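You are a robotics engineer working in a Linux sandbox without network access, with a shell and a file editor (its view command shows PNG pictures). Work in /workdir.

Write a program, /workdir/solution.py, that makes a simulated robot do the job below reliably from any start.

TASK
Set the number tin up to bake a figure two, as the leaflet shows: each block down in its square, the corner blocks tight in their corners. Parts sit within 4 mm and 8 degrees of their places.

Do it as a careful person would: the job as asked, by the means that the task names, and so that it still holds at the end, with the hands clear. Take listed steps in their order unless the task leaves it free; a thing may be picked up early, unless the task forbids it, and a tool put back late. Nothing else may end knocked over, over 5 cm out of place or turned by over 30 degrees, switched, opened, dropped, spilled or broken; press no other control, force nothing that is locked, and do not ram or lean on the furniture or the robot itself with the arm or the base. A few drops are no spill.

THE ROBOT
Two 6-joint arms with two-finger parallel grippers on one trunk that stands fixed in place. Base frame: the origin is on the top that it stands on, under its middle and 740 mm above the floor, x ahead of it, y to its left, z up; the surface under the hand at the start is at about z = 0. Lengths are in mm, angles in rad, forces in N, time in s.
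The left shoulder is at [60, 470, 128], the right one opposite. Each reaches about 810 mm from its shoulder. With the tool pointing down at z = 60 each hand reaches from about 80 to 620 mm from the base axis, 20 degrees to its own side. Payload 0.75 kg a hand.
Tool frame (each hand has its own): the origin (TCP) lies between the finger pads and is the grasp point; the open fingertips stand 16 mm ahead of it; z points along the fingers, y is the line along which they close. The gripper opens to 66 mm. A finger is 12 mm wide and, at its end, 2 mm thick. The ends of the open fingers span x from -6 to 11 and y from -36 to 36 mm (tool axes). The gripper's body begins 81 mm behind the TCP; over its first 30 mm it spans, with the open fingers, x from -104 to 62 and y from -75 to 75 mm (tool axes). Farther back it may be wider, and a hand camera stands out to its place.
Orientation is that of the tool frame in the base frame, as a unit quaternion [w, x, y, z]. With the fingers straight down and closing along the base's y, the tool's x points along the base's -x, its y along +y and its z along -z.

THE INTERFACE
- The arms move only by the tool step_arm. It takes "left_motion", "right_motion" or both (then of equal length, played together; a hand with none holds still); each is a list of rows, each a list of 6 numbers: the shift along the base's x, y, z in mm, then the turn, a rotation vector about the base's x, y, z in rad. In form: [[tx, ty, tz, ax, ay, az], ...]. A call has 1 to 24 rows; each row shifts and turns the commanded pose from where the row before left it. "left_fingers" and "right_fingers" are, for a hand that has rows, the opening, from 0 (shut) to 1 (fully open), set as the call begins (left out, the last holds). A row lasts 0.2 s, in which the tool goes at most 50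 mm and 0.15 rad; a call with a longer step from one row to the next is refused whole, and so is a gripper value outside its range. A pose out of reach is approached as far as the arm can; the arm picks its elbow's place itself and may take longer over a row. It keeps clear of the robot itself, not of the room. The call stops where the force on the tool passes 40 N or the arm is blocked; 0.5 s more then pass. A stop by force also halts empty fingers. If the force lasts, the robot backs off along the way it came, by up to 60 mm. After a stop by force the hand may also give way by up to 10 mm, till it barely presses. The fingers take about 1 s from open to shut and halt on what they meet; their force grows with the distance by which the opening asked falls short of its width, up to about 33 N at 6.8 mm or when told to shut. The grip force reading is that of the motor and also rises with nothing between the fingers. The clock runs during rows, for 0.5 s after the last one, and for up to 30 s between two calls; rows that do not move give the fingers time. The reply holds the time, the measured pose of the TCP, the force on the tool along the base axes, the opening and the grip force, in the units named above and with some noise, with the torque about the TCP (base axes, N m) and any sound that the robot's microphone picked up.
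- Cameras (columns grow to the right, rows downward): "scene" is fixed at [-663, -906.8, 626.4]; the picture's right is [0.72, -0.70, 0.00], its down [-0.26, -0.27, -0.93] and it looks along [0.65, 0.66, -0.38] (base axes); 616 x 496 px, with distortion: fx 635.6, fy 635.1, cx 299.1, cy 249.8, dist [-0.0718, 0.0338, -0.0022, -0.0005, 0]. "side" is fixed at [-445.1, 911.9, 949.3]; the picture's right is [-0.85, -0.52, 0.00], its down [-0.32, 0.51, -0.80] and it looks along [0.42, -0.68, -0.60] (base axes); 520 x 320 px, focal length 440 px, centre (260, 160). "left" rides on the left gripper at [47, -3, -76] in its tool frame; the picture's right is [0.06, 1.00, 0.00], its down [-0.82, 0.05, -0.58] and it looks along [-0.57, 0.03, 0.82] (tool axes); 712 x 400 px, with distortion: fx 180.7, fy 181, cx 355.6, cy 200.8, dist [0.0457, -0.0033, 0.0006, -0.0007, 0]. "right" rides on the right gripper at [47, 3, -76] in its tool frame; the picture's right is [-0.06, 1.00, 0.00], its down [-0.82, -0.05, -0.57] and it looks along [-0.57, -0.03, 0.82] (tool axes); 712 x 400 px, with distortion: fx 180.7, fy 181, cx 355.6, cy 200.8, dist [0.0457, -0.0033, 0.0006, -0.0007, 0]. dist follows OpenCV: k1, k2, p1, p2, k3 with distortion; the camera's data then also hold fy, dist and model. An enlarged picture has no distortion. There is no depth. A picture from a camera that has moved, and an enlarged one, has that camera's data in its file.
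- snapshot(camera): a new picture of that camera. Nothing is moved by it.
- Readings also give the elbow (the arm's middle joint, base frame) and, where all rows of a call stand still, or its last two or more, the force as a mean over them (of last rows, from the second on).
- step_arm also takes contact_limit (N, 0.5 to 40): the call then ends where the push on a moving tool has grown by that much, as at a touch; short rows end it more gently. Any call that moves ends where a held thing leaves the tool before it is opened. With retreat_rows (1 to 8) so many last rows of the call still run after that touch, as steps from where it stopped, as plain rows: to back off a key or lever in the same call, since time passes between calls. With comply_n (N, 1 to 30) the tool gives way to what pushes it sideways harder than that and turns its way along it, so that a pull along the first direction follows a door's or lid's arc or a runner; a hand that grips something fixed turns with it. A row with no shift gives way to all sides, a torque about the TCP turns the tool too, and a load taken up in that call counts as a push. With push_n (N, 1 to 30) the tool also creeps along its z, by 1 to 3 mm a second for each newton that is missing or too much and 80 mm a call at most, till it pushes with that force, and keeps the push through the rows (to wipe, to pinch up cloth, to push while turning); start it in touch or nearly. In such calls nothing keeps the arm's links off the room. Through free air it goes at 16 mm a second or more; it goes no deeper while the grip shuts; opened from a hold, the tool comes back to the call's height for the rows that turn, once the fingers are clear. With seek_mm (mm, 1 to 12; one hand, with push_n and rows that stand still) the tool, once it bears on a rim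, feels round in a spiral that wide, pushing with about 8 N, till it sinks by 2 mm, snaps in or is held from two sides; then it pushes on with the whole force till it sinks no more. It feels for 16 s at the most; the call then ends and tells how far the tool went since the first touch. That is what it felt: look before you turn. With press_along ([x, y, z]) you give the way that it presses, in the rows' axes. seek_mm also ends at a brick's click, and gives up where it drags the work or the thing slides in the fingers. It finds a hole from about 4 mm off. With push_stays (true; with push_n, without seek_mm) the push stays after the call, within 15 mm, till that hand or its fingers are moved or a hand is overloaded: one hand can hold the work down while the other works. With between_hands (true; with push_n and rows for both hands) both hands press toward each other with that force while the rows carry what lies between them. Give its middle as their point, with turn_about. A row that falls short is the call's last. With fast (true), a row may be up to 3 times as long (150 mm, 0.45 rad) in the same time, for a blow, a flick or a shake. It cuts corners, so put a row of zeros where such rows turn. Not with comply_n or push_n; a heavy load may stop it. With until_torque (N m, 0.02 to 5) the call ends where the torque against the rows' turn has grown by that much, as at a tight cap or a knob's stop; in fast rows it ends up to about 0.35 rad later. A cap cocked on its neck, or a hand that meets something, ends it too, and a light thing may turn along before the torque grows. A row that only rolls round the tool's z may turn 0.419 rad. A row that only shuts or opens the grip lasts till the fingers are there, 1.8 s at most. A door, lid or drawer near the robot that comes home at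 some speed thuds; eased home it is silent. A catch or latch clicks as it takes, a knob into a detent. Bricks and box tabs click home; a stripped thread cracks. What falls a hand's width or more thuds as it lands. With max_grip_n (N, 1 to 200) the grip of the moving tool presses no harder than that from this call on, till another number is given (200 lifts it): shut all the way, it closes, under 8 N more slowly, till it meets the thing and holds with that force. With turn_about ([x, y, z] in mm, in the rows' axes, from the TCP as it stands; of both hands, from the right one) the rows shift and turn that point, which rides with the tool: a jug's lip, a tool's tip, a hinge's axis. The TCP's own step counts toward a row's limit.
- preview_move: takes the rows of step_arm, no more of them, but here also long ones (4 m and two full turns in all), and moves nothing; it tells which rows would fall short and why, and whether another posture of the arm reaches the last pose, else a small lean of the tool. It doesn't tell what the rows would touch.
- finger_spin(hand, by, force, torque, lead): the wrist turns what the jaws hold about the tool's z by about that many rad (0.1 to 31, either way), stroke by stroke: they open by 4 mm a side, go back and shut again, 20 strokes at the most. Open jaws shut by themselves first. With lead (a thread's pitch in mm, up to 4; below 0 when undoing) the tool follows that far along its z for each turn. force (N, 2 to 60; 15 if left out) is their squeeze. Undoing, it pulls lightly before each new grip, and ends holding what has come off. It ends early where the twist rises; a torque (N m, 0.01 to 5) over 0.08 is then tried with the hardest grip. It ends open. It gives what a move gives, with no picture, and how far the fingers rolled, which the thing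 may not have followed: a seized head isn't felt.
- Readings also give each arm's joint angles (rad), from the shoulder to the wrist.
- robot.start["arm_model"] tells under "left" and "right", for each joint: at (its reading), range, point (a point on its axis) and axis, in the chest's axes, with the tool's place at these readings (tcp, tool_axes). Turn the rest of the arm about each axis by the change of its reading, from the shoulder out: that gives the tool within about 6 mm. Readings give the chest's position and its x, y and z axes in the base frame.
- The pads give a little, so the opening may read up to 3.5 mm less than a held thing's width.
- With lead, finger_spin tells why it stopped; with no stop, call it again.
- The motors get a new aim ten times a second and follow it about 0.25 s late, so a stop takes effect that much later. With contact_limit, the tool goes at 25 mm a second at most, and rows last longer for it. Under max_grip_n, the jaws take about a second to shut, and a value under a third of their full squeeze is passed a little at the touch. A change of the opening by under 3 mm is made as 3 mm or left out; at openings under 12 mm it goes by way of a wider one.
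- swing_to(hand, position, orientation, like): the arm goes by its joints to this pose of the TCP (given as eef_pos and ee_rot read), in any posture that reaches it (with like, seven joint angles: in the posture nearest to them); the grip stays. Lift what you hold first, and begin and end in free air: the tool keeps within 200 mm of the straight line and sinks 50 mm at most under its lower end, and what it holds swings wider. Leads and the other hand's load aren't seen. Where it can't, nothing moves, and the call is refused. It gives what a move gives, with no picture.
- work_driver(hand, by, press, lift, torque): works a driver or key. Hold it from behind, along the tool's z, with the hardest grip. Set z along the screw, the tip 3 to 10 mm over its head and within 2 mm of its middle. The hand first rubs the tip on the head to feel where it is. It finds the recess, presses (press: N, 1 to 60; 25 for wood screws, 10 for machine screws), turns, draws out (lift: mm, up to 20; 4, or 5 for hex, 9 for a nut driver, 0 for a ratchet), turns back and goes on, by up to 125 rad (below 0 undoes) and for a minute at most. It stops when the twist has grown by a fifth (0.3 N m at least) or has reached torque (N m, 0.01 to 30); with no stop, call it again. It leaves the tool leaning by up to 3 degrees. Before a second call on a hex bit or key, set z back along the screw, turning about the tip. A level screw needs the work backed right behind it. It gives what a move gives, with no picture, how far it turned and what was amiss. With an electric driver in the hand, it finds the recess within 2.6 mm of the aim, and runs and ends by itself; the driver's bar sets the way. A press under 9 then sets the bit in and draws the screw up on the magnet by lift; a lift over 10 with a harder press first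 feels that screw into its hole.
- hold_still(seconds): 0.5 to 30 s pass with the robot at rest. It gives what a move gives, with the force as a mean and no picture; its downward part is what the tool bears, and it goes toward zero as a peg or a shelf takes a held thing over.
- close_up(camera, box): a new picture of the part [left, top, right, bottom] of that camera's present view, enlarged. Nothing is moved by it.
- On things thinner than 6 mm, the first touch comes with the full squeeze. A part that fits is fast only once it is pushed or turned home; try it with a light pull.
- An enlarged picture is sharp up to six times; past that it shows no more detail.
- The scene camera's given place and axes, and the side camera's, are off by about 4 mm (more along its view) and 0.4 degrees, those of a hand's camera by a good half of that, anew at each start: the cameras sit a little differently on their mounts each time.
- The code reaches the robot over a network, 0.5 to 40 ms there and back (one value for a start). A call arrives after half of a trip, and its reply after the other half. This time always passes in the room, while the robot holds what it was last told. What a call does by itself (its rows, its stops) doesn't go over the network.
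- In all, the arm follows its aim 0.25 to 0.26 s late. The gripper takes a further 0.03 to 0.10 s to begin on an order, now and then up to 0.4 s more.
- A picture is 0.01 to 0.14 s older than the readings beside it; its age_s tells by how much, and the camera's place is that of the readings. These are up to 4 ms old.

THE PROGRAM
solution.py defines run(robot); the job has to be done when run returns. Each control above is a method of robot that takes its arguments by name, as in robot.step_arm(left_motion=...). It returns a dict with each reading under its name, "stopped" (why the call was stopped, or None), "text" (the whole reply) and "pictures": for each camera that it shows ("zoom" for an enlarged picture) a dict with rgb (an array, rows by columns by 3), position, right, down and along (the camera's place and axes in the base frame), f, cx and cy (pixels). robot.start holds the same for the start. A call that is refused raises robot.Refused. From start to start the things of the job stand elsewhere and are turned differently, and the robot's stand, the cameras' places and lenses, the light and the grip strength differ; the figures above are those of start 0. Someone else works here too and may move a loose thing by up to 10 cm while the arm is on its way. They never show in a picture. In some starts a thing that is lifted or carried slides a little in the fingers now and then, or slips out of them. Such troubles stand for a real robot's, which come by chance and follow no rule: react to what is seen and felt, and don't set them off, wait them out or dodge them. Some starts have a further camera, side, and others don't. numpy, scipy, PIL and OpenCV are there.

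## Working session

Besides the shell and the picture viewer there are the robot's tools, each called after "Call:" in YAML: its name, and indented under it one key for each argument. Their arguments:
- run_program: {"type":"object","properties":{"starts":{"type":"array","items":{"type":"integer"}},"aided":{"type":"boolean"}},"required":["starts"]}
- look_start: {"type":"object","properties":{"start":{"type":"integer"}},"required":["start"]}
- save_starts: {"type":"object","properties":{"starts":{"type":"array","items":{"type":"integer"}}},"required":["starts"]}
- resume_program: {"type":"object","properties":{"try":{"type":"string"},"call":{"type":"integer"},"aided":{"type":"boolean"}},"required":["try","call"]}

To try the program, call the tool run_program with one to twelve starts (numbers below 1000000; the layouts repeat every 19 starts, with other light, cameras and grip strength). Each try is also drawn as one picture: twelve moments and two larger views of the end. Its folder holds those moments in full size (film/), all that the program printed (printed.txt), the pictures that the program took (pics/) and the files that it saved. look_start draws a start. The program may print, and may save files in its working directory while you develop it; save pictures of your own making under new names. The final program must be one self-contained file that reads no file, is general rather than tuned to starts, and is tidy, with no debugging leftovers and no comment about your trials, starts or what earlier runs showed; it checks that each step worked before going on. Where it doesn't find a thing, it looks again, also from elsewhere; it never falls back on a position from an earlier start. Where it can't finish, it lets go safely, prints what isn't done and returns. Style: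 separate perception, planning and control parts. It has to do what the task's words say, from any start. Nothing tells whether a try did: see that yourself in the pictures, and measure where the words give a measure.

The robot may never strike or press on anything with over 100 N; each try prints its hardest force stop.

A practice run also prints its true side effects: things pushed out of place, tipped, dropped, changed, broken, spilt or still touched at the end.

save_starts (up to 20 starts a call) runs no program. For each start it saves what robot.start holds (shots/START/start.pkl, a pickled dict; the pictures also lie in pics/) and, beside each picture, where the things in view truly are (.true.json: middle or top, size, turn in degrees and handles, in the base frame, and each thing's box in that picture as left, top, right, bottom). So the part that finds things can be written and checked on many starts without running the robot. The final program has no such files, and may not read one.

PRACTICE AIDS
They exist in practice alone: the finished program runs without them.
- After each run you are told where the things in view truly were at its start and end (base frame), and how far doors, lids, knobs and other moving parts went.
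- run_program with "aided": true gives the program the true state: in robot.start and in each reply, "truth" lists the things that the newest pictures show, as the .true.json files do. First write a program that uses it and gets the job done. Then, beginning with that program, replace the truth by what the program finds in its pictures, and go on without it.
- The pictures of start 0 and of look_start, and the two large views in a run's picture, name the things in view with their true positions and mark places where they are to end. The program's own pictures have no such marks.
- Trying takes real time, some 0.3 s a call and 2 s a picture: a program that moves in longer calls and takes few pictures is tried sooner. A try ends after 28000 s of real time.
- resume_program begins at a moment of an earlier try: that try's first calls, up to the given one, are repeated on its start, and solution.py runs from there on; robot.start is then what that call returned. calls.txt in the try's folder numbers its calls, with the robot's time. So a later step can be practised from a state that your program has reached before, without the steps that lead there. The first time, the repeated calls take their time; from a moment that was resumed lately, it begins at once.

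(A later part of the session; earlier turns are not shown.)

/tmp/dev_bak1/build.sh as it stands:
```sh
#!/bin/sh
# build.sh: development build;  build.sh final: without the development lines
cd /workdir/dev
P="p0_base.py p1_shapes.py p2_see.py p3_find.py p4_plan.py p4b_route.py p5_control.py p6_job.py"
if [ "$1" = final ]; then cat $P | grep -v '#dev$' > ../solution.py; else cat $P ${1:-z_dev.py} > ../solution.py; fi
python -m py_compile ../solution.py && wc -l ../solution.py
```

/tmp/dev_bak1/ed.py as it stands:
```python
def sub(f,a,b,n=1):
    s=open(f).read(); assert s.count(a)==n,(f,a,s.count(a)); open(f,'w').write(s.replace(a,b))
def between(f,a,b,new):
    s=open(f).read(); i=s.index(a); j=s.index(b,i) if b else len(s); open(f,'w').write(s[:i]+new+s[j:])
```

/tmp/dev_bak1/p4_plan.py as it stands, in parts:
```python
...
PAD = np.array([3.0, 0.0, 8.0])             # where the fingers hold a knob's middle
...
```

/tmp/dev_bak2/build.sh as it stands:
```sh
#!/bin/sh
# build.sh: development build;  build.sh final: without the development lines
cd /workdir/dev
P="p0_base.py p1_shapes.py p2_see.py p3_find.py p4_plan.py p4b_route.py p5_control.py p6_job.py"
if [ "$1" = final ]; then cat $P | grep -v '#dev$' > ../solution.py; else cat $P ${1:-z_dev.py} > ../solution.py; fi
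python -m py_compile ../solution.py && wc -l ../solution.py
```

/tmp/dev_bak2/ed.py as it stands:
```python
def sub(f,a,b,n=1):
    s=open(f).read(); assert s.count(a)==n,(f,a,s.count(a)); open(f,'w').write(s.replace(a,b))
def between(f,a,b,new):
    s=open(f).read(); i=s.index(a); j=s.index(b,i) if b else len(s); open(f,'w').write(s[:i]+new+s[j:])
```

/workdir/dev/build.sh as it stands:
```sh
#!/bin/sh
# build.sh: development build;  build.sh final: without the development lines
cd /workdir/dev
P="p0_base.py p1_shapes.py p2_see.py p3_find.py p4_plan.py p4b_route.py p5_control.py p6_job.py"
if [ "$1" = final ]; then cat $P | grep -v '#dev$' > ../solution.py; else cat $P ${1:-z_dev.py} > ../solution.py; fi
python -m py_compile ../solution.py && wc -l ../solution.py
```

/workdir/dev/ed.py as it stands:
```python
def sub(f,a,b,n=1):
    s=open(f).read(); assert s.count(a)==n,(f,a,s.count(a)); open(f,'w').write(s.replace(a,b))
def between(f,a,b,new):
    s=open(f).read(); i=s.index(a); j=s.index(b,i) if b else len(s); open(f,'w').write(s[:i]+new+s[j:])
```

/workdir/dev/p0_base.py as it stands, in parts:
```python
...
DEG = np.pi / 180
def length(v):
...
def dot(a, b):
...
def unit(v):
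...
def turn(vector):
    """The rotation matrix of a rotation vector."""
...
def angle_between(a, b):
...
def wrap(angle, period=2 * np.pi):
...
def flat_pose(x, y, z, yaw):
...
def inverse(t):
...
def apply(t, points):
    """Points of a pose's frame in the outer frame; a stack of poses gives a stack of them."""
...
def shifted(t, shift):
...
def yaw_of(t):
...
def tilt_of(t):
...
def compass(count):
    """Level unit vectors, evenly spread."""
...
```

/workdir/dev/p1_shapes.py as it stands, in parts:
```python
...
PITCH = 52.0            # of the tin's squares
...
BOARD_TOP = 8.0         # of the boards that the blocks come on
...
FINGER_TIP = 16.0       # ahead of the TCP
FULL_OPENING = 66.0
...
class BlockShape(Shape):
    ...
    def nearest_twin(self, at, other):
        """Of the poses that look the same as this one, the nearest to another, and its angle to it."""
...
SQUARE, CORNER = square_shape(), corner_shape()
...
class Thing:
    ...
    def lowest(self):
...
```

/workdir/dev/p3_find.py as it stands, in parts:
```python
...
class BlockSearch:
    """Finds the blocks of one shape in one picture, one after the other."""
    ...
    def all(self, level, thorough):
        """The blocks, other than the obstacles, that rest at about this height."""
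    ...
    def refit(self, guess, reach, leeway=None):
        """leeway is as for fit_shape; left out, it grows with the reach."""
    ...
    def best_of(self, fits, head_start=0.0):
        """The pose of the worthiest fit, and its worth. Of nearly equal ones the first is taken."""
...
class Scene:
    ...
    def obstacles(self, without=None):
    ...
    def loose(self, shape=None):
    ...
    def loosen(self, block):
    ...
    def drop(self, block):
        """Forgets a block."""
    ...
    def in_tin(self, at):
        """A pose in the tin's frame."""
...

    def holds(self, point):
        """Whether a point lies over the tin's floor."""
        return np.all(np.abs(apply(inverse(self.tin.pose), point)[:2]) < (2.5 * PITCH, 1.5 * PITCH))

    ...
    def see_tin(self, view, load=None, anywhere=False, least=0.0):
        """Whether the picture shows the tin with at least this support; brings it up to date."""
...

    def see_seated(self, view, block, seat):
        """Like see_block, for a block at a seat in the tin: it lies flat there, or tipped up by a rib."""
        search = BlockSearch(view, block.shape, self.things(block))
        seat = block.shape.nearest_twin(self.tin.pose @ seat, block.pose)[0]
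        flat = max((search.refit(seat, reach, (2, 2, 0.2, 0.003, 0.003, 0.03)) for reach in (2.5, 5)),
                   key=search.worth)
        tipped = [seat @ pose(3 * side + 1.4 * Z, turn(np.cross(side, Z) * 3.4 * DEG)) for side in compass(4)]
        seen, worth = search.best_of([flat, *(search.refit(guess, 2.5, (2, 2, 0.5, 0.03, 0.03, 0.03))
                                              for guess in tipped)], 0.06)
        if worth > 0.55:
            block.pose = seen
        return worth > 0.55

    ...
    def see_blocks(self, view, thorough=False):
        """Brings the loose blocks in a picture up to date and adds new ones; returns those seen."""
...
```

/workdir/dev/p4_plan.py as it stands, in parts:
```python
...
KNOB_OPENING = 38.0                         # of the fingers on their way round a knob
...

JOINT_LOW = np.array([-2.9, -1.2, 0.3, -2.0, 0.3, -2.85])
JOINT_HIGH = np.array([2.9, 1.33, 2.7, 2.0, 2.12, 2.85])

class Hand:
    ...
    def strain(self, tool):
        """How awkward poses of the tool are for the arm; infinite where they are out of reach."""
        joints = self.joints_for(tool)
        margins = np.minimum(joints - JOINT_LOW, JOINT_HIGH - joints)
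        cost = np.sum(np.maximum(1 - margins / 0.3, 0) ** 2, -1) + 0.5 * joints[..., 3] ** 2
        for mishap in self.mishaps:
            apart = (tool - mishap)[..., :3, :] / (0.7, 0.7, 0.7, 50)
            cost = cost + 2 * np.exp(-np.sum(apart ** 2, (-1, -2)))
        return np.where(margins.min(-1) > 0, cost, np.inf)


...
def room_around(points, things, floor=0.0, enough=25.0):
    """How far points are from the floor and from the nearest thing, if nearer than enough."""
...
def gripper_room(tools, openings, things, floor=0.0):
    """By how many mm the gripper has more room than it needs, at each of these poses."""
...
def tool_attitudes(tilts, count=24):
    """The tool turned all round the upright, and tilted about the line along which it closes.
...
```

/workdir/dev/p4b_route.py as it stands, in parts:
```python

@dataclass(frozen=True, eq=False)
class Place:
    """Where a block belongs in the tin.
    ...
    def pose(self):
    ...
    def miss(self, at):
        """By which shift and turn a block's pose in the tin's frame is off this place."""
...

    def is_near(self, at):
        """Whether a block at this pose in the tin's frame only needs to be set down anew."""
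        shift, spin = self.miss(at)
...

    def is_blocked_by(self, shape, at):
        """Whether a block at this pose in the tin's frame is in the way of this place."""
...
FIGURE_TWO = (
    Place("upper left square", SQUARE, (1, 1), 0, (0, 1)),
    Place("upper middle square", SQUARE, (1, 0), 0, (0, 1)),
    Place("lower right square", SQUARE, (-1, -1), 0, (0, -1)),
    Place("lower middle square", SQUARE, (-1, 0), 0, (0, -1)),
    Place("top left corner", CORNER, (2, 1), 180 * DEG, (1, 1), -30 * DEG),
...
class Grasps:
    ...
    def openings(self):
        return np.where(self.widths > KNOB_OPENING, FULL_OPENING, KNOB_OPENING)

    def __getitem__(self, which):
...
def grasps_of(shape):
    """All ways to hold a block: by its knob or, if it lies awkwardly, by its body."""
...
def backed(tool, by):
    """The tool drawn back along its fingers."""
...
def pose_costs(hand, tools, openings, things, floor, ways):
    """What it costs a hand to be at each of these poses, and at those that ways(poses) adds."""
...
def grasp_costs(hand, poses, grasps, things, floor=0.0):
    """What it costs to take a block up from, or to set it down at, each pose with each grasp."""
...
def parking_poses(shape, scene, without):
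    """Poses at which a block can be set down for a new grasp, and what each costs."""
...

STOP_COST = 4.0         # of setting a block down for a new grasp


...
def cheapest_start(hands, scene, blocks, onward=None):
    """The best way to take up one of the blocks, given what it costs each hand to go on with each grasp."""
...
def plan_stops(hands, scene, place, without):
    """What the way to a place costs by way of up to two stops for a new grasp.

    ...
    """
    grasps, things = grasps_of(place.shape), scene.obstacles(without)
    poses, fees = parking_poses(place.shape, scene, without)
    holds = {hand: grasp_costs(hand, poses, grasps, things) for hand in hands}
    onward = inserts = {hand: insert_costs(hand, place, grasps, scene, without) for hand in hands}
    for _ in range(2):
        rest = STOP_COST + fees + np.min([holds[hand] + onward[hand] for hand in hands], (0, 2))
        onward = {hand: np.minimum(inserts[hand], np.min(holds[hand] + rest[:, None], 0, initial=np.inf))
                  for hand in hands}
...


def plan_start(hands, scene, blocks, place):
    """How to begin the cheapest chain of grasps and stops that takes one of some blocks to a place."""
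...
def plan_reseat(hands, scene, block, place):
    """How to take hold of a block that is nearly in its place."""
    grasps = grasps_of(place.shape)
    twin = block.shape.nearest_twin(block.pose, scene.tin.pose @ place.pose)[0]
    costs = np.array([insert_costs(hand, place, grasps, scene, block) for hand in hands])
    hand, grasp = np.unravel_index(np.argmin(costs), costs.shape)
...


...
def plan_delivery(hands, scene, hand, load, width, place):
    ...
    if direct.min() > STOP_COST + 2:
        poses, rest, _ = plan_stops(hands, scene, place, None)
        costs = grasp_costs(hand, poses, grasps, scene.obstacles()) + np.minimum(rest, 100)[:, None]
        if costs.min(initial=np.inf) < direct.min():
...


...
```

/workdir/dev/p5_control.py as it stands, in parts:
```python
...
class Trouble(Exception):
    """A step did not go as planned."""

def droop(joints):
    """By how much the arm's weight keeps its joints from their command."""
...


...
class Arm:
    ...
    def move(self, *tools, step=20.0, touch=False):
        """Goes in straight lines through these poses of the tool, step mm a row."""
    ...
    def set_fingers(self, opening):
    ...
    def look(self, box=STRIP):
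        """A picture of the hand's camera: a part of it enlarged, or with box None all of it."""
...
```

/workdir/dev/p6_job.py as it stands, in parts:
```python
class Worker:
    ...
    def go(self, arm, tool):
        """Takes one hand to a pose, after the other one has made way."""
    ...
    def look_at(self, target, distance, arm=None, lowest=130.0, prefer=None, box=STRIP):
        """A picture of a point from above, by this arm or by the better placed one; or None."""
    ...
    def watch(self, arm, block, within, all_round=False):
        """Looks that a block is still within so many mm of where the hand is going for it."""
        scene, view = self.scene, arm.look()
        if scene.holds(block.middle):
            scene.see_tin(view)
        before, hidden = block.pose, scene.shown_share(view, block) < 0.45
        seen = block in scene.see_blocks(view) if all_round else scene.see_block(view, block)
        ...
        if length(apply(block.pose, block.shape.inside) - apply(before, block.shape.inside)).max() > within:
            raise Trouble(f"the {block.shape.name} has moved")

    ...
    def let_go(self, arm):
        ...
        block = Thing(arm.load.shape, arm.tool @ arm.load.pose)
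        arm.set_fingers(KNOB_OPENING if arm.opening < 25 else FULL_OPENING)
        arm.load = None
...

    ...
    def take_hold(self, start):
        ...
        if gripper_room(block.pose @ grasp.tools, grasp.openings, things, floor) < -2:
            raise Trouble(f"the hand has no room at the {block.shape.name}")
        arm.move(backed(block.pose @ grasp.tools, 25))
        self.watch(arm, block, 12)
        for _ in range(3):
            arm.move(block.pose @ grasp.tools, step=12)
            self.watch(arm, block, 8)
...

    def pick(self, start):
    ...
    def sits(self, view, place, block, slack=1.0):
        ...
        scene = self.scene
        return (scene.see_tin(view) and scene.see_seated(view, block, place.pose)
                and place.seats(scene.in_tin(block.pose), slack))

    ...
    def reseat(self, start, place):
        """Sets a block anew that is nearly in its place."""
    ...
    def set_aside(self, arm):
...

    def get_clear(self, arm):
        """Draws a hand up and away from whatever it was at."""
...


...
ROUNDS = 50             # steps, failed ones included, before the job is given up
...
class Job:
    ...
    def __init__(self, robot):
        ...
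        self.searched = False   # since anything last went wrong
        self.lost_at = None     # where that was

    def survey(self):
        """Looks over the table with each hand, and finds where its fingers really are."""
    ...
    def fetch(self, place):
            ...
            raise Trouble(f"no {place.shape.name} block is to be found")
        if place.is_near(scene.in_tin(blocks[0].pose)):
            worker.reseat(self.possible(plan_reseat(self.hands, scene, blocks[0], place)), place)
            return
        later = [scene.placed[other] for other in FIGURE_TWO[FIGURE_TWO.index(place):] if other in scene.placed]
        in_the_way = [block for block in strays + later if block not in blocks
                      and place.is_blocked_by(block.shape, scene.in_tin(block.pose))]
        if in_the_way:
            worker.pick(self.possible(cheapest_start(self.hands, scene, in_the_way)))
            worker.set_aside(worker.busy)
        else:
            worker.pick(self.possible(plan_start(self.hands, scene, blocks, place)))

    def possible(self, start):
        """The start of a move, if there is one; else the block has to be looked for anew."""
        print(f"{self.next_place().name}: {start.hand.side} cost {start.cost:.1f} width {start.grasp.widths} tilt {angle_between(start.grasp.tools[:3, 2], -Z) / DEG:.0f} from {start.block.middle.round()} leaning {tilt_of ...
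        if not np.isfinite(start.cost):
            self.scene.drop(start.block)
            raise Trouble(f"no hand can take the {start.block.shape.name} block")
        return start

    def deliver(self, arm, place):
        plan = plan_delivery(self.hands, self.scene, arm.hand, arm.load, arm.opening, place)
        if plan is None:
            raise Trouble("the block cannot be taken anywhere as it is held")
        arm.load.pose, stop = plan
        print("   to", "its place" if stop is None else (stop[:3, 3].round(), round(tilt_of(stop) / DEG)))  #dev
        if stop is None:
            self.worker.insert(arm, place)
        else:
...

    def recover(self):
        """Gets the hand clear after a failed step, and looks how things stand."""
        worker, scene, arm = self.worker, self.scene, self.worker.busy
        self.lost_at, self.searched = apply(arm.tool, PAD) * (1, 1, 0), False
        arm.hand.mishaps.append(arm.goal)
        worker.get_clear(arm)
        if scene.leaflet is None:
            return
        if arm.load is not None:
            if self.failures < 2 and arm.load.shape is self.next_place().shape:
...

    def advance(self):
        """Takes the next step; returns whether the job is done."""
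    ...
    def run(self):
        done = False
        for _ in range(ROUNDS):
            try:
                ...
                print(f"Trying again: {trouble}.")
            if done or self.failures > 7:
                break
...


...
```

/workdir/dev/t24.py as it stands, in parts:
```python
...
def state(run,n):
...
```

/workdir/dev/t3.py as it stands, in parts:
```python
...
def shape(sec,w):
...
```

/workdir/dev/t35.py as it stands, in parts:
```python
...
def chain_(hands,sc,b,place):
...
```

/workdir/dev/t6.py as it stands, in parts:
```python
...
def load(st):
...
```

View /tmp/v.png

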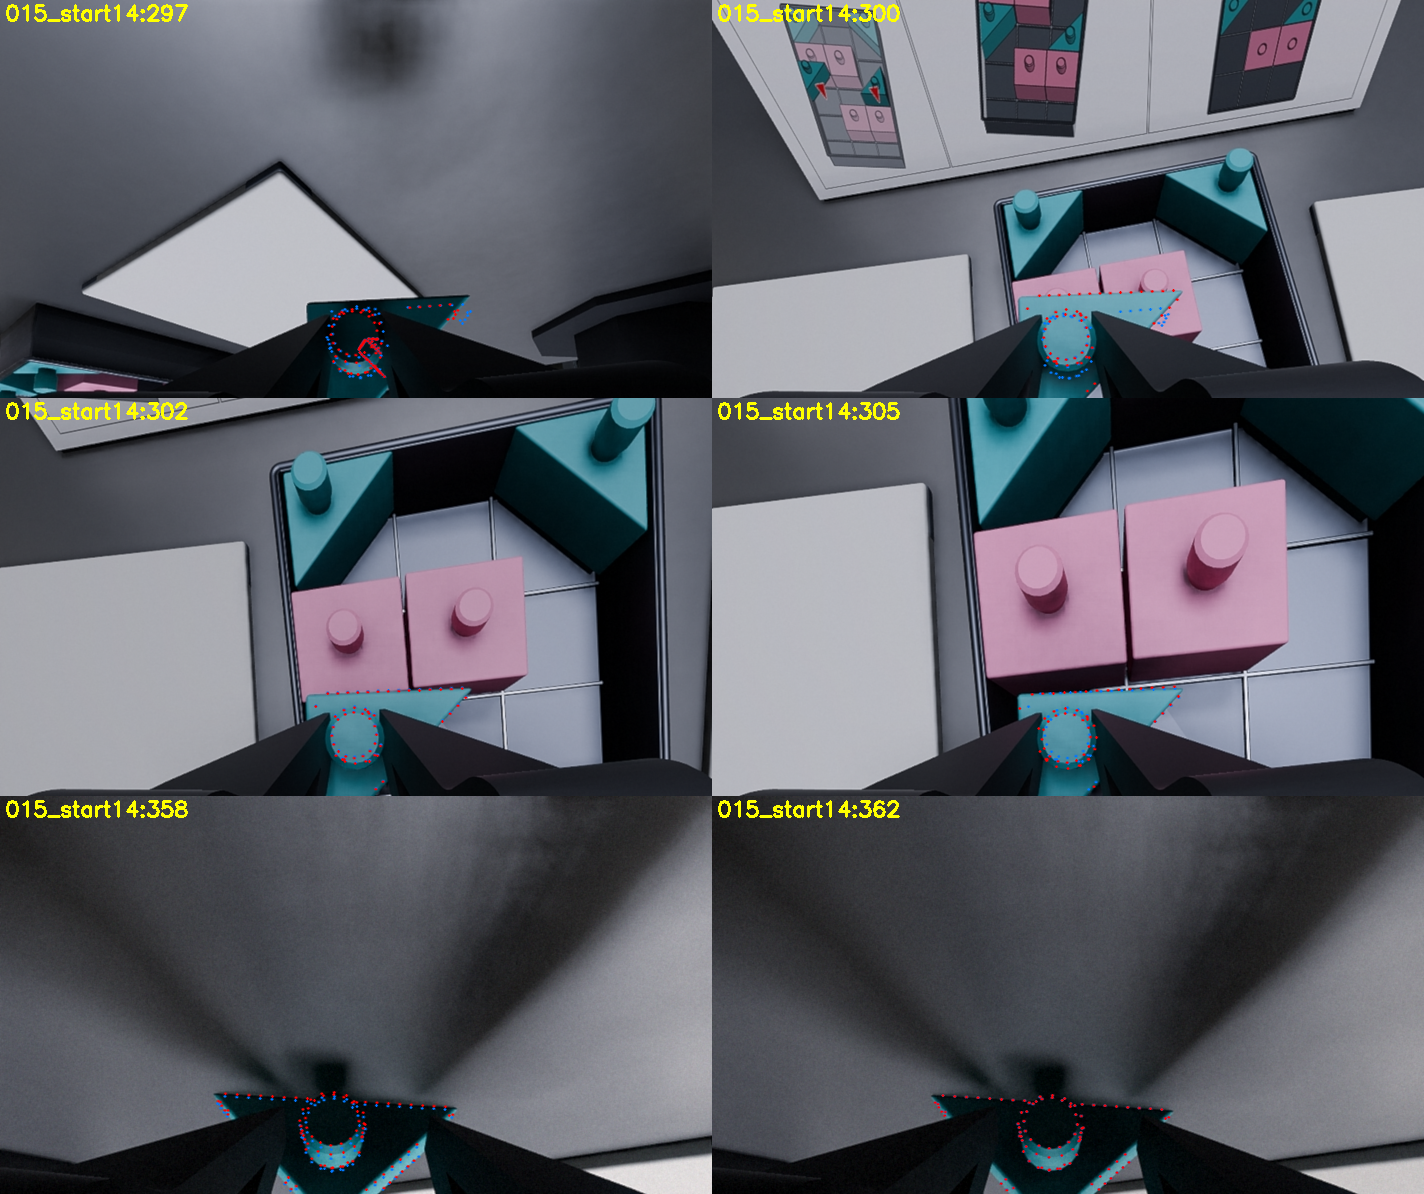

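```bash
cd /workdir/dev; cp -r /workdir/dev /tmp/dev_bak3; python - <<'E'
from ed import *
# 1 tipped filter
between('p3_find.py','    def see_seated(self','        if worth > 0.55:','''    def see_seated(self, view, block, place):
        """Like see_block, for a block at a place in the tin: it lies flat there, or tipped up by a rib."""
        search = BlockSearch(view, block.shape, self.things(block))
        seat = block.shape.nearest_twin(self.tin.pose @ place.pose, block.pose)[0]
        flat = max((search.refit(seat, reach, (2, 2, 0.2, 0.003, 0.003, 0.03)) for reach in (2.5, 5)),
                   key=search.worth)
        guesses = (seat @ pose(3 * side + 1.4 * Z, turn(np.cross(side, Z) * 3.4 * DEG)) for side in compass(4))
        tipped = [search.refit(guess, 2.5, (2, 2, 0.5, 0.03, 0.03, 0.03)) for guess in guesses]
        tipped = [fit for fit in tipped if place.has_room_for(self.in_tin(fit.pose))]
        seen, worth = search.best_of([flat, *tipped], 0.06)
''')
sub('p4b_route.py','''    def is_near(self, at):''','''    def has_room_for(self, at):
        """Whether a block at this pose in the tin's frame keeps out of the walls and neighbours."""
        return np.max(self.miss(at)[0][:2] * self.home) < 1.6

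    def is_near(self, at):''')
sub('p6_job.py','scene.see_seated(view, block, place.pose)','scene.see_seated(view, block, place)',2)
# 2 opening
sub('p4b_route.py','''        return np.where(self.widths > KNOB_OPENING, FULL_OPENING, KNOB_OPENING)
''','''        return opening_for(self.widths)
''')
sub('p4b_route.py','''@dataclass
class Grasps:''','''def opening_for(width):
    """How far the fingers open on their way round a thing of this width."""
    return np.clip(width + 12, KNOB_OPENING, FULL_OPENING)


@dataclass
class Grasps:''')
sub('p6_job.py','arm.set_fingers(KNOB_OPENING if arm.opening < 25 else FULL_OPENING)','arm.set_fingers(float(opening_for(arm.opening + 1.5)))')
# 3 post
sub('p4_plan.py','''        margins = np.minimum(joints - JOINT_LOW, JOINT_HIGH - joints)
''','''        foot = self.shoulder[:2]
        span = apply(tool, -self.wrist * Z)[..., :2] - foot
        post = length(foot + np.clip(-span @ foot / dot(span, span), 0, 1)[..., None] * span)
        margins = np.concatenate([np.minimum(joints - JOINT_LOW, JOINT_HIGH - joints),
                                  (post[..., None] - POST_ROOM) / 200], -1)
''')
sub('p4_plan.py','''
JOINT_LOW =''','''POST_ROOM = 85.0                            # between an arm and the post in the robot's middle

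JOINT_LOW =''')
# 4 stops
sub('p4b_route.py','''STOP_COST = 4.0         # of setting a block down for a new grasp
''','''def stop_costs(hand, poses, grasps, scene, without):
    """Like grasp_costs, at poses to park a block at. In the tin the hand should not lean far."""
    inside = np.array([scene.holds(at[:3, 3]) for at in poses], bool)
    leans = angle_between(grasps.tools[:, :3, 2], -Z) > 35 * DEG
    return grasp_costs(hand, poses, grasps, scene.obstacles(without)) + 8.0 * np.outer(inside, leans)


STOP_COST = 4.0         # of setting a block down for a new grasp
''')
sub('p4b_route.py','by way of up to two stops','by way of up to three stops')
sub('p4b_route.py','''    grasps, things = grasps_of(place.shape), scene.obstacles(without)
    poses, fees = parking_poses(place.shape, scene, without)
    holds = {hand: grasp_costs(hand, poses, grasps, things) for hand in hands}''','''    grasps = grasps_of(place.shape)
    poses, fees = parking_poses(place.shape, scene, without)
    holds = {hand: stop_costs(hand, poses, grasps, scene, without) for hand in hands}''')
sub('p4b_route.py','    for _ in range(2):\n        rest','    for _ in range(3):\n        rest')
sub('p4b_route.py','''        poses, rest, _ = plan_stops(hands, scene, place, None)
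        costs = grasp_costs(hand, poses, grasps, scene.obstacles()) + np.minimum(rest, 100)[:, None]''','''        poses, rest, _ = plan_stops(hands, scene, place, None)
        costs = stop_costs(hand, poses, grasps, scene, None) + np.minimum(rest, 100)[:, None]''')
# 6 nudge
open('p4b_route.py','a').write('''

def plan_nudge(hands, scene, block):
    """How shut fingers can push a block to where it has more room.

    Returns the hand, its pose behind the block and the level way of the push; or None.
    """
    things, floor = scene.obstacles(block), min(block.lowest, BOARD_TOP)
    attitudes, _ = tool_attitudes((-15, 0, 15))
    ways = unit(attitudes[:, :, 0] * (1, 1, 0))
    tips = block.middle * (1, 1, 0) + (floor + 14) * Z - np.multiply.outer((60, 50, 40, 30), ways)
    tools = pose(tips - FINGER_TIP * attitudes[:, :, 2], attitudes)
    clear = gripper_room(tools, 0.0, [block], -100) > 2
    tools = tools[np.maximum(np.cumprod(clear, 0).sum(0) - 1, 0), np.arange(len(ways))]
    wires = apply(block.pose, block.shape.wire) + np.multiply.outer((0, 0.3, 0.6, 1), NUDGE * ways)[:, :, None]
    rooms = room_around(wires, things, -100, 40).min(-1)
    worth = np.where(clear[0] & (rooms.min(0) > np.minimum(rooms[0], 4) - 2), rooms[-1] / 4, -np.inf)
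    worth -= length(block.middle + NUDGE * ways - 280 * X) / 40

    def passed(tools, which):
        return shifted(tools, NUDGE * ways[which]), tools, backed(tools, 70)

    costs = np.array([pose_costs(hand, tools, 0.0, things, floor, passed) for hand in hands]) - worth
    hand, best = np.unravel_index(np.argmin(costs), costs.shape)
    return (hands[hand], tools[best], NUDGE * ways[best]) if np.isfinite(costs.min()) else None
''')
sub('p4_plan.py','POST_ROOM = 85.0 ','''NUDGE = 48.0                                # how far they go to push a block away
POST_ROOM = 85.0 ''')
sub('p4_plan.py','# how far they go to push a block away','# how far the fingers go to push a block away')
# 5, 7
sub('p5_control.py','''def droop(joints):''','''class Surprise(Trouble):
    """Things stand otherwise than planned, and it was seen how."""


def droop(joints):''')
sub('p6_job.py','''        scene, view = self.scene, arm.look()
        if scene.holds(block.middle):
            scene.see_tin(view)
''','''        scene, view = self.scene, arm.look()
        if scene.holds(block.middle, 60):
            scene.see_tin(view, least=0.0 if scene.holds(block.middle) else 0.85)
''')
sub('p3_find.py','''    def holds(self, point):
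        """Whether a point lies over the tin's floor."""
        return np.all(np.abs(apply(inverse(self.tin.pose), point)[:2]) < (2.5 * PITCH, 1.5 * PITCH))''','''    def holds(self, point, margin=0.0):
        """Whether a point lies over the tin's floor, or within a margin of it."""
        apart = np.abs(apply(inverse(self.tin.pose), point)[:2])
        return np.all(apart - margin < (2.5 * PITCH, 1.5 * PITCH))''')
sub('p6_job.py','raise Trouble(f"the {block.shape.name} has moved")','raise Surprise(f"the {block.shape.name} has moved")')
sub('p6_job.py','raise Trouble(f"the hand has no room at the {block.shape.name}")','raise Surprise(f"the hand has no room at the {block.shape.name}")')
sub('p6_job.py','''    def get_clear(self, arm):''','''    def study(self, block):
        """Looks at a block from close by."""
        scene, view = self.scene, self.look_at(block.middle, 200, lowest=110)
        if view is None:
            scene.drop(block)
            raise Trouble(f"no hand can get a look at the {block.shape.name}")
        if scene.holds(block.middle, 60):
            scene.see_tin(view, least=0.85)
        scene.see_blocks(view, thorough=True)

    def nudge(self, block):
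        """Pushes a block to where it has more room."""
        plan = plan_nudge(self.hands, self.scene, block)
        if plan is None:
            raise Trouble(f"no hand can take or push the {block.shape.name}")
        hand, behind, way = plan
        print("   nudge", behind[:3, 3].round(), way.round())  #dev
        arm, middle = self.arms[hand], block.middle
        arm.set_fingers(0)
        self.go(arm, backed(behind, 70))
        self.watch(arm, block, 15)
        behind = shifted(behind, block.middle - middle)
        arm.move(behind, step=12)
        arm.move(shifted(behind, way), step=6, touch=True)
        block.pose = shifted(block.pose, 0.8 * way)
        arm.move(shifted(arm.tool, -0.15 * way))
        self.get_clear(arm)
        arm.set_fingers(KNOB_OPENING)

    def get_clear(self, arm):''')
between('p6_job.py','        if place.is_near(scene.in_tin(blocks[0].pose)):','    def deliver(self','''        if place.is_near(scene.in_tin(blocks[0].pose)):
            start = plan_reseat(self.hands, scene, blocks[0], place)
            if np.isfinite(start.cost):
                print(f"{place.name}: reseat by {start.hand.side} cost {start.cost:.1f}")  #dev
                worker.reseat(start, place)
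                return
        later = [scene.placed[other] for other in FIGURE_TWO[FIGURE_TWO.index(place):] if other in scene.placed]
        in_the_way = [block for block in strays + later if block not in blocks
                      and place.is_blocked_by(block.shape, scene.in_tin(block.pose))]
        start = (cheapest_start(self.hands, scene, in_the_way) if in_the_way
                 else plan_start(self.hands, scene, blocks, place))
        print(f"{place.name}: {start.hand.side} cost {start.cost:.1f} width {start.grasp.widths} tilt {angle_between(start.grasp.tools[:3, 2], -Z) / DEG:.0f} from {start.block.middle.round()} leaning {tilt_of(start.block.pose) / DEG:.0f}", "ASIDE" * len(in_the_way))  #dev
        if not np.isfinite(start.cost):
            self.make_room(start.block)
            return
        worker.pick(start)
        if in_the_way:
            worker.set_aside(worker.busy)

    def make_room(self, block):
        """Looks closer at a block that no hand can take; if that was done before, pushes it away first."""
        self.scene.loosen(block)
        if block in self.studied:
            self.worker.nudge(block)
        self.studied.append(block)
        self.worker.study(block)

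''')
sub('p6_job.py','''        self.lost_at = None     # where that was
''','''        self.lost_at = None     # where that was
        self.studied = []       # blocks that no hand could take at first sight
''')
sub('p6_job.py','''    def recover(self):
        """Gets the hand clear after a failed step, and looks how things stand."""
        worker, scene, arm = self.worker, self.scene, self.worker.busy
        self.lost_at, self.searched = apply(arm.tool, PAD) * (1, 1, 0), False
        arm.hand.mishaps.append(arm.goal)
        worker.get_clear(arm)
        if scene.leaflet is None:
            return
''','''    def recover(self, trouble):
        """Gets the hand clear after a failed step, and looks how things stand."""
        worker, scene, arm = self.worker, self.scene, self.worker.busy
        self.lost_at, self.searched = apply(arm.tool, PAD) * (1, 1, 0), False
        if not isinstance(trouble, Surprise):
            arm.hand.mishaps.append(arm.goal)
        worker.get_clear(arm)
        if scene.leaflet is None or isinstance(trouble, Surprise):
            return
''')
between('p6_job.py','        done = False\n        for _ in range(ROUNDS)','            if done or','''        done, last = False, None
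        for _ in range(ROUNDS):
            try:
                if self.failures:
                    self.recover(last)
                done = self.advance()
                self.failures = 0
            except Trouble as trouble:
                self.failures, last = self.failures + 1, trouble
                print(f"Trying again: {trouble}.")
''')
E
cat > t38.py <<'E'
from t35 import *
for a in sys.argv[1:]:
    run,n=a.split(':'); hands,sc,load=state(run,int(n))
    b=[b for b in sc.loose(CORNER) if tilt_of(b.pose)>1.3][0]
    print(a,b.middle.round(),'centre in tin',apply(sc.in_tin(b.pose),(0,0,33)).round(),'low',b.lowest.round(1))
    p=plan_nudge(hands,sc,b); print('  nudge',p and (p[0].side,p[1][:3,3].round(),p[1][:3,2].round(2),p[2].round()))
    print('  ',chain_(hands,sc,b,FIGURE_TWO[-1]))
E
python t38.py 015_start0:291 015_start0:305 015_start0:326 015_start5:328 015_start5:239 015_start14:235
```

```text
015_start0:291 [365. -94.   9.] centre in tin [  82. -116.   -4.] low -6.1
  nudge ('right', array([400., -85.,  23.]), array([ 0.25,  0.07, -0.97]), array([-46., -12.,  -0.]))
   NONE
015_start0:305 [365. -92.  15.] centre in tin [  81. -115.    3.] low -0.1
  nudge ('right', array([396., -74.,  29.]), array([ 0.22,  0.13, -0.97]), array([-42., -24.,  -0.]))
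   NONE
015_start0:326 [365. -98.  21.] centre in tin [  80. -122.    9.] low 4.7
  nudge ('right', array([396., -80.,  34.]), array([ 0.22,  0.13, -0.97]), array([-42., -24.,  -0.]))
   r c25 w45 t90 lean7 -> [ 276. -214.] T90 lean0 4s | r c14 w15 t-45 lean45 -> [ 138. -223.] T0 lean45 4s | r c3 w15 t-0 lean0 1s
015_start5:328 [ 428. -147.   21.] centre in tin [ 173. -181.   30.] low 2.7
  nudge None
   r c30 w45 t-90 lean42 -> [ 309. -244.] T90 lean45 5s | l c14 w15 t-45 lean45 -> [189. 239.] T0 lean45 5s | l c3 w15 t-0 lean0 1s
015_start5:239 [ 428. -147.   21.] centre in tin [ 170. -168.   30.] low 2.7
  nudge None
   r c31 w45 t-90 lean42 -> [ 415. -345.] T90 lean45 4s | r c15 w15 t-45 lean45 -> [ 381. -331.] T0 lean45 4s | r c3 w15 t-0 lean0 1s
015_start14:235 [ 460. -130.   18.] centre in tin [ 158. -172.   26.] low -0.1
  nudge ('right', array([ 460., -170.,   30.]), array([ 0.,  0., -1.]), array([ 0., 48.,  0.]))
   r c25 w45 t-90 lean4 -> [ 399. -334.] T90 lean0 4s | r c14 w15 t-45 lean45 -> [ 381. -301.] T0 lean45 4s | r c3 w15 t-0 lean0 1s
```

```bash
cd /workdir/dev; python - <<'E'
from ed import *
sub('p4b_route.py','''    attitudes, _ = tool_attitudes((-15, 0, 15))
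    ways = unit(attitudes[:, :, 0] * (1, 1, 0))
''','''    attitudes, _ = tool_attitudes((-30, -15, 0, 15, 30, 45))
    ways = unit(np.vstack([attitudes @ side for side in compass(4)]) * (1, 1, 0))
    attitudes = np.tile(attitudes, (4, 1, 1))
''')
E
python t38.py 015_start0:291 015_start5:328 015_start14:235 | grep nudge; python t34.py 015_start0:291 015_start0:305 | cut -c1-180
```

```text
  nudge ('right', array([402., -77.,  23.]), array([-0.13,  0.22, -0.97]), array([-42., -24.,  -0.]))
  nudge ('right', array([ 441., -186.,   31.]), array([ 0.43,  0.25, -0.87]), array([-24.,  42.,  -0.]))
  nudge ('right', array([ 492., -153.,   29.]), array([ 0.13,  0.22, -0.97]), array([-42.,  24.,  -0.]))
015_start0 [365. -94.   9.] [-0.25, 0.97, -0.03] centre [362. -86.  -4.] in tin [  82. -116.   -4.] low -6.1 tin [279.  29.   0.] leaflet [461. -19.   1.]
   15 tilt 90 pad z 16.0 lean 11.0 strain 0.0 {'floor': 2.2, 8: -7.1, 15: -10.9} 23.7
   15 tilt 75 pad z 16.0 lean 17.0 strain inf {'floor': 3.7, 8: -5.3, 10: -7.5, 11: 1.6, 15: -10.5} 21.7
   15 tilt 90 pad z 16.0 lean 4.0 strain 0.0 {'floor': 4.6, 8: -5.6, 15: -12.8} 22.7
   15 tilt 90 pad z 16.0 lean 19.0 strain inf {'floor': -0.2, 8: -7.7, 15: -16.3} 23.7
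   15 tilt 75 pad z 16.0 lean 17.0 strain inf {'floor': 3.5, 8: -5.4, 11: -0.7, 15: -12.7} 21.7
   45 tilt 90 pad z 35.0 lean 11.0 strain 0.0 {'floor': 16.0, 8: -0.9, 15: 0.8} 22.8
   45 tilt 90 pad z 35.0 lean 4.0 strain 0.0 {'floor': 16.0, 8: -4.1, 15: -3.2} 21.8
   45 tilt 90 pad z 35.0 lean 19.0 strain inf {'floor': 16.0, 8: -3.3, 9: -13.9, 15: -9.7} 22.9
   45 tilt 90 pad z 35.0 lean 19.0 strain 0.9 {'floor': 16.0, 8: -4.3, 15: -3.8} 22.8
   45 tilt 90 pad z 35.0 lean 4.0 strain 0.0 {'floor': 16.0, 8: -3.8, 15: -2.3} 21.8
   45 tilt 90 pad z 35.0 lean 11.0 strain 0.0 {'floor': 16.0, 8: -1.1, 15: -0.1} 22.9
   45 tilt 90 pad z 13.0 lean 4.0 strain 0.0 {'floor': 1.8, 8: -7.2, 9: -4.8, 15: -13.3} 23.1
   45 tilt 90 pad z 13.0 lean 19.0 strain inf {'floor': 0.7, 8: -8.0, 9: -38.2, 15: -13.4} 22.6
   45 tilt 90 pad z 13.0 lean 19.0 strain inf {'floor': 0.5, 8: -8.0, 15: -13.8} 23.1
   45 tilt 90 pad z 15.0 lean 11.0 strain 0.0 {'floor': 3.5, 8: -7.2, 15: -0.0} 23.2
   45 tilt 90 pad z 15.0 lean 4.0 strain 0.0 {'floor': 4.1, 8: -6.7, 15: -2.2} 23.1
   45 tilt 90 pad z 15.0 lean 11.0 strain 0.0 {'floor': 3.6, 8: -5.6, 15: 2.7} 22.5
015_start0 [365. -92.  15.] [-0.23, 0.97, -0.03] centre [362. -84.   3.] in tin [  81. -115.    3.] low -0.1 tin [278.  28.   0.] leaflet [461. -16.   1.]
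   15 tilt 75 pad z 16.0 lean 20.0 strain 0.0 {'floor': 1.7, 8: -6.6, 10: -0.4, 12: 3.6, 15: -9.1} 23.0
   15 tilt 90 pad z 16.0 lean 11.0 strain 0.0 {'floor': 2.6, 8: -5.5, 15: -11.1} 23.7
   15 tilt 75 pad z 16.0 lean 17.0 strain inf {'floor': 3.8, 8: -4.6, 10: -2.6, 15: -10.9} 21.7
   15 tilt 90 pad z 16.0 lean 5.0 strain 0.0 {'floor': 4.7, 8: -5.0, 15: -13.5} 22.7
   15 tilt 90 pad z 16.0 lean 19.0 strain inf {'floor': -0.1, 8: -6.9, 15: -17.5} 23.7
   15 tilt 75 pad z 16.0 lean 20.0 strain 0.0 {'floor': 1.5, 8: -6.3, 11: -3.4, 12: 3.6, 15: -11.4} 23.0
   15 tilt 75 pad z 16.0 lean 17.0 strain inf {'floor': 3.6, 8: -5.0, 11: -4.0, 15: -13.0} 21.7
   45 tilt 90 pad z 36.0 lean 11.0 strain 0.0 {'floor': 16.0, 8: -2.1, 15: 2.8} 22.8
   45 tilt 90 pad z 36.0 lean 5.0 strain 0.0 {'floor': 16.0, 8: -3.0, 15: 1.2} 21.8
   45 tilt 90 pad z 35.0 lean 19.0 strain inf {'floor': 16.0, 8: -3.6, 9: -11.0, 15: -8.5} 22.9
   45 tilt 90 pad z 35.0 lean 19.0 strain 1.6 {'floor': 16.0, 8: -3.1, 15: -3.9} 22.8
   45 tilt 90 pad z 36.0 lean 5.0 strain 0.0 {'floor': 16.0, 8: -2.4, 15: 2.5} 21.8
   45 tilt 90 pad z 36.0 lean 11.0 strain 0.0 {'floor': 16.0, 8: -1.6, 15: 3.3} 22.9
   45 tilt 90 pad z 13.0 lean 5.0 strain 0.0 {'floor': 1.9, 8: -6.0, 9: -2.0, 15: -10.2} 23.1
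   45 tilt 90 pad z 13.0 lean 19.0 strain inf {'floor': 0.8, 8: -7.4, 9: -35.4, 15: -12.4} 22.6
   45 tilt 90 pad z 13.0 lean 19.0 strain inf {'floor': 0.6, 8: -7.4, 15: -13.5} 23.2
   45 tilt 90 pad z 16.0 lean 11.0 strain 0.0 {'floor': 4.0, 8: -3.6, 15: 1.1} 23.1
   45 tilt 90 pad z 16.0 lean 5.0 strain 0.0 {'floor': 4.5, 8: -4.9, 15: -1.2} 23.1
   45 tilt 90 pad z 16.0 lean 11.0 strain 0.0 {'floor': 4.1, 8: -4.8, 15: 2.3} 22.6
```

```bash
cd /workdir/dev; ./build.sh; cat > final_check.py <<'E'
"""Checks the last logged truth of each run against the figure."""
from devlib import *
for d in sorted(glob.glob(f'/workdir/runs/{sys.argv[1]}_start*'),key=lambda d:int(d.split('start')[-1])):
    L=pickle.load(open(d+'/log.pkl','rb'))[0]; T=L[-1]['truth']; tin=[t for t in T if t['name']=='number tin']
    if not tin: print(d,'no tin in last look'); continue
    F=flat_pose(*tin[0]['centre'][:2],0,wrap(tin[0]['yaw']+90,180)*DEG); out=[]
    for pl in FIGURE_TWO:
        B=[(apply(inverse(F),t['centre'])-pl.pose[:3,3]-33*Z,t) for t in T if t['name']==pl.shape.name+' tin block']
        c,t=min(B,key=lambda b:length(b[0])); a=wrap(t['yaw']-(yaw_of(F)+pl.yaw)/DEG,90 if pl.shape is SQUARE else 360)
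        out.append((length(c[:2]),abs(c[2]),abs(a),t['tilt']))
    o=np.array(out); print(os.path.basename(d),'max xy %.1f z %.0f yaw %.0f tilt %.0f'%tuple(o.max(0)),'' if (o.max(0)<(2.6,0.6,4,1.5)).all() else f'<<< {np.flatnonzero((o>=(2.6,0.6,4,1.5)).any(1))}')
E
python final_check.py 015
```

```text
2218 ../solution.py
015_start0 max xy 105.0 z 0 yaw 180 tilt 0 <<< [7]
015_start2 max xy 1.1 z 0 yaw 1 tilt 0 
015_start4 max xy 1.6 z 0 yaw 1 tilt 0 
015_start5 max xy 1.8 z 0 yaw 1 tilt 0 
015_start13 max xy 2.1 z 0 yaw 1 tilt 0 
015_start14 max xy 2.8 z 0 yaw 1 tilt 0 <<< [4]
015_start15 max xy 1.5 z 0 yaw 1 tilt 0 
015_start16 max xy 1.3 z 0 yaw 1 tilt 0 
015_start17 max xy 2.2 z 0 yaw 1 tilt 0 
015_start18 max xy 1.4 z 0 yaw 1 tilt 0 
```

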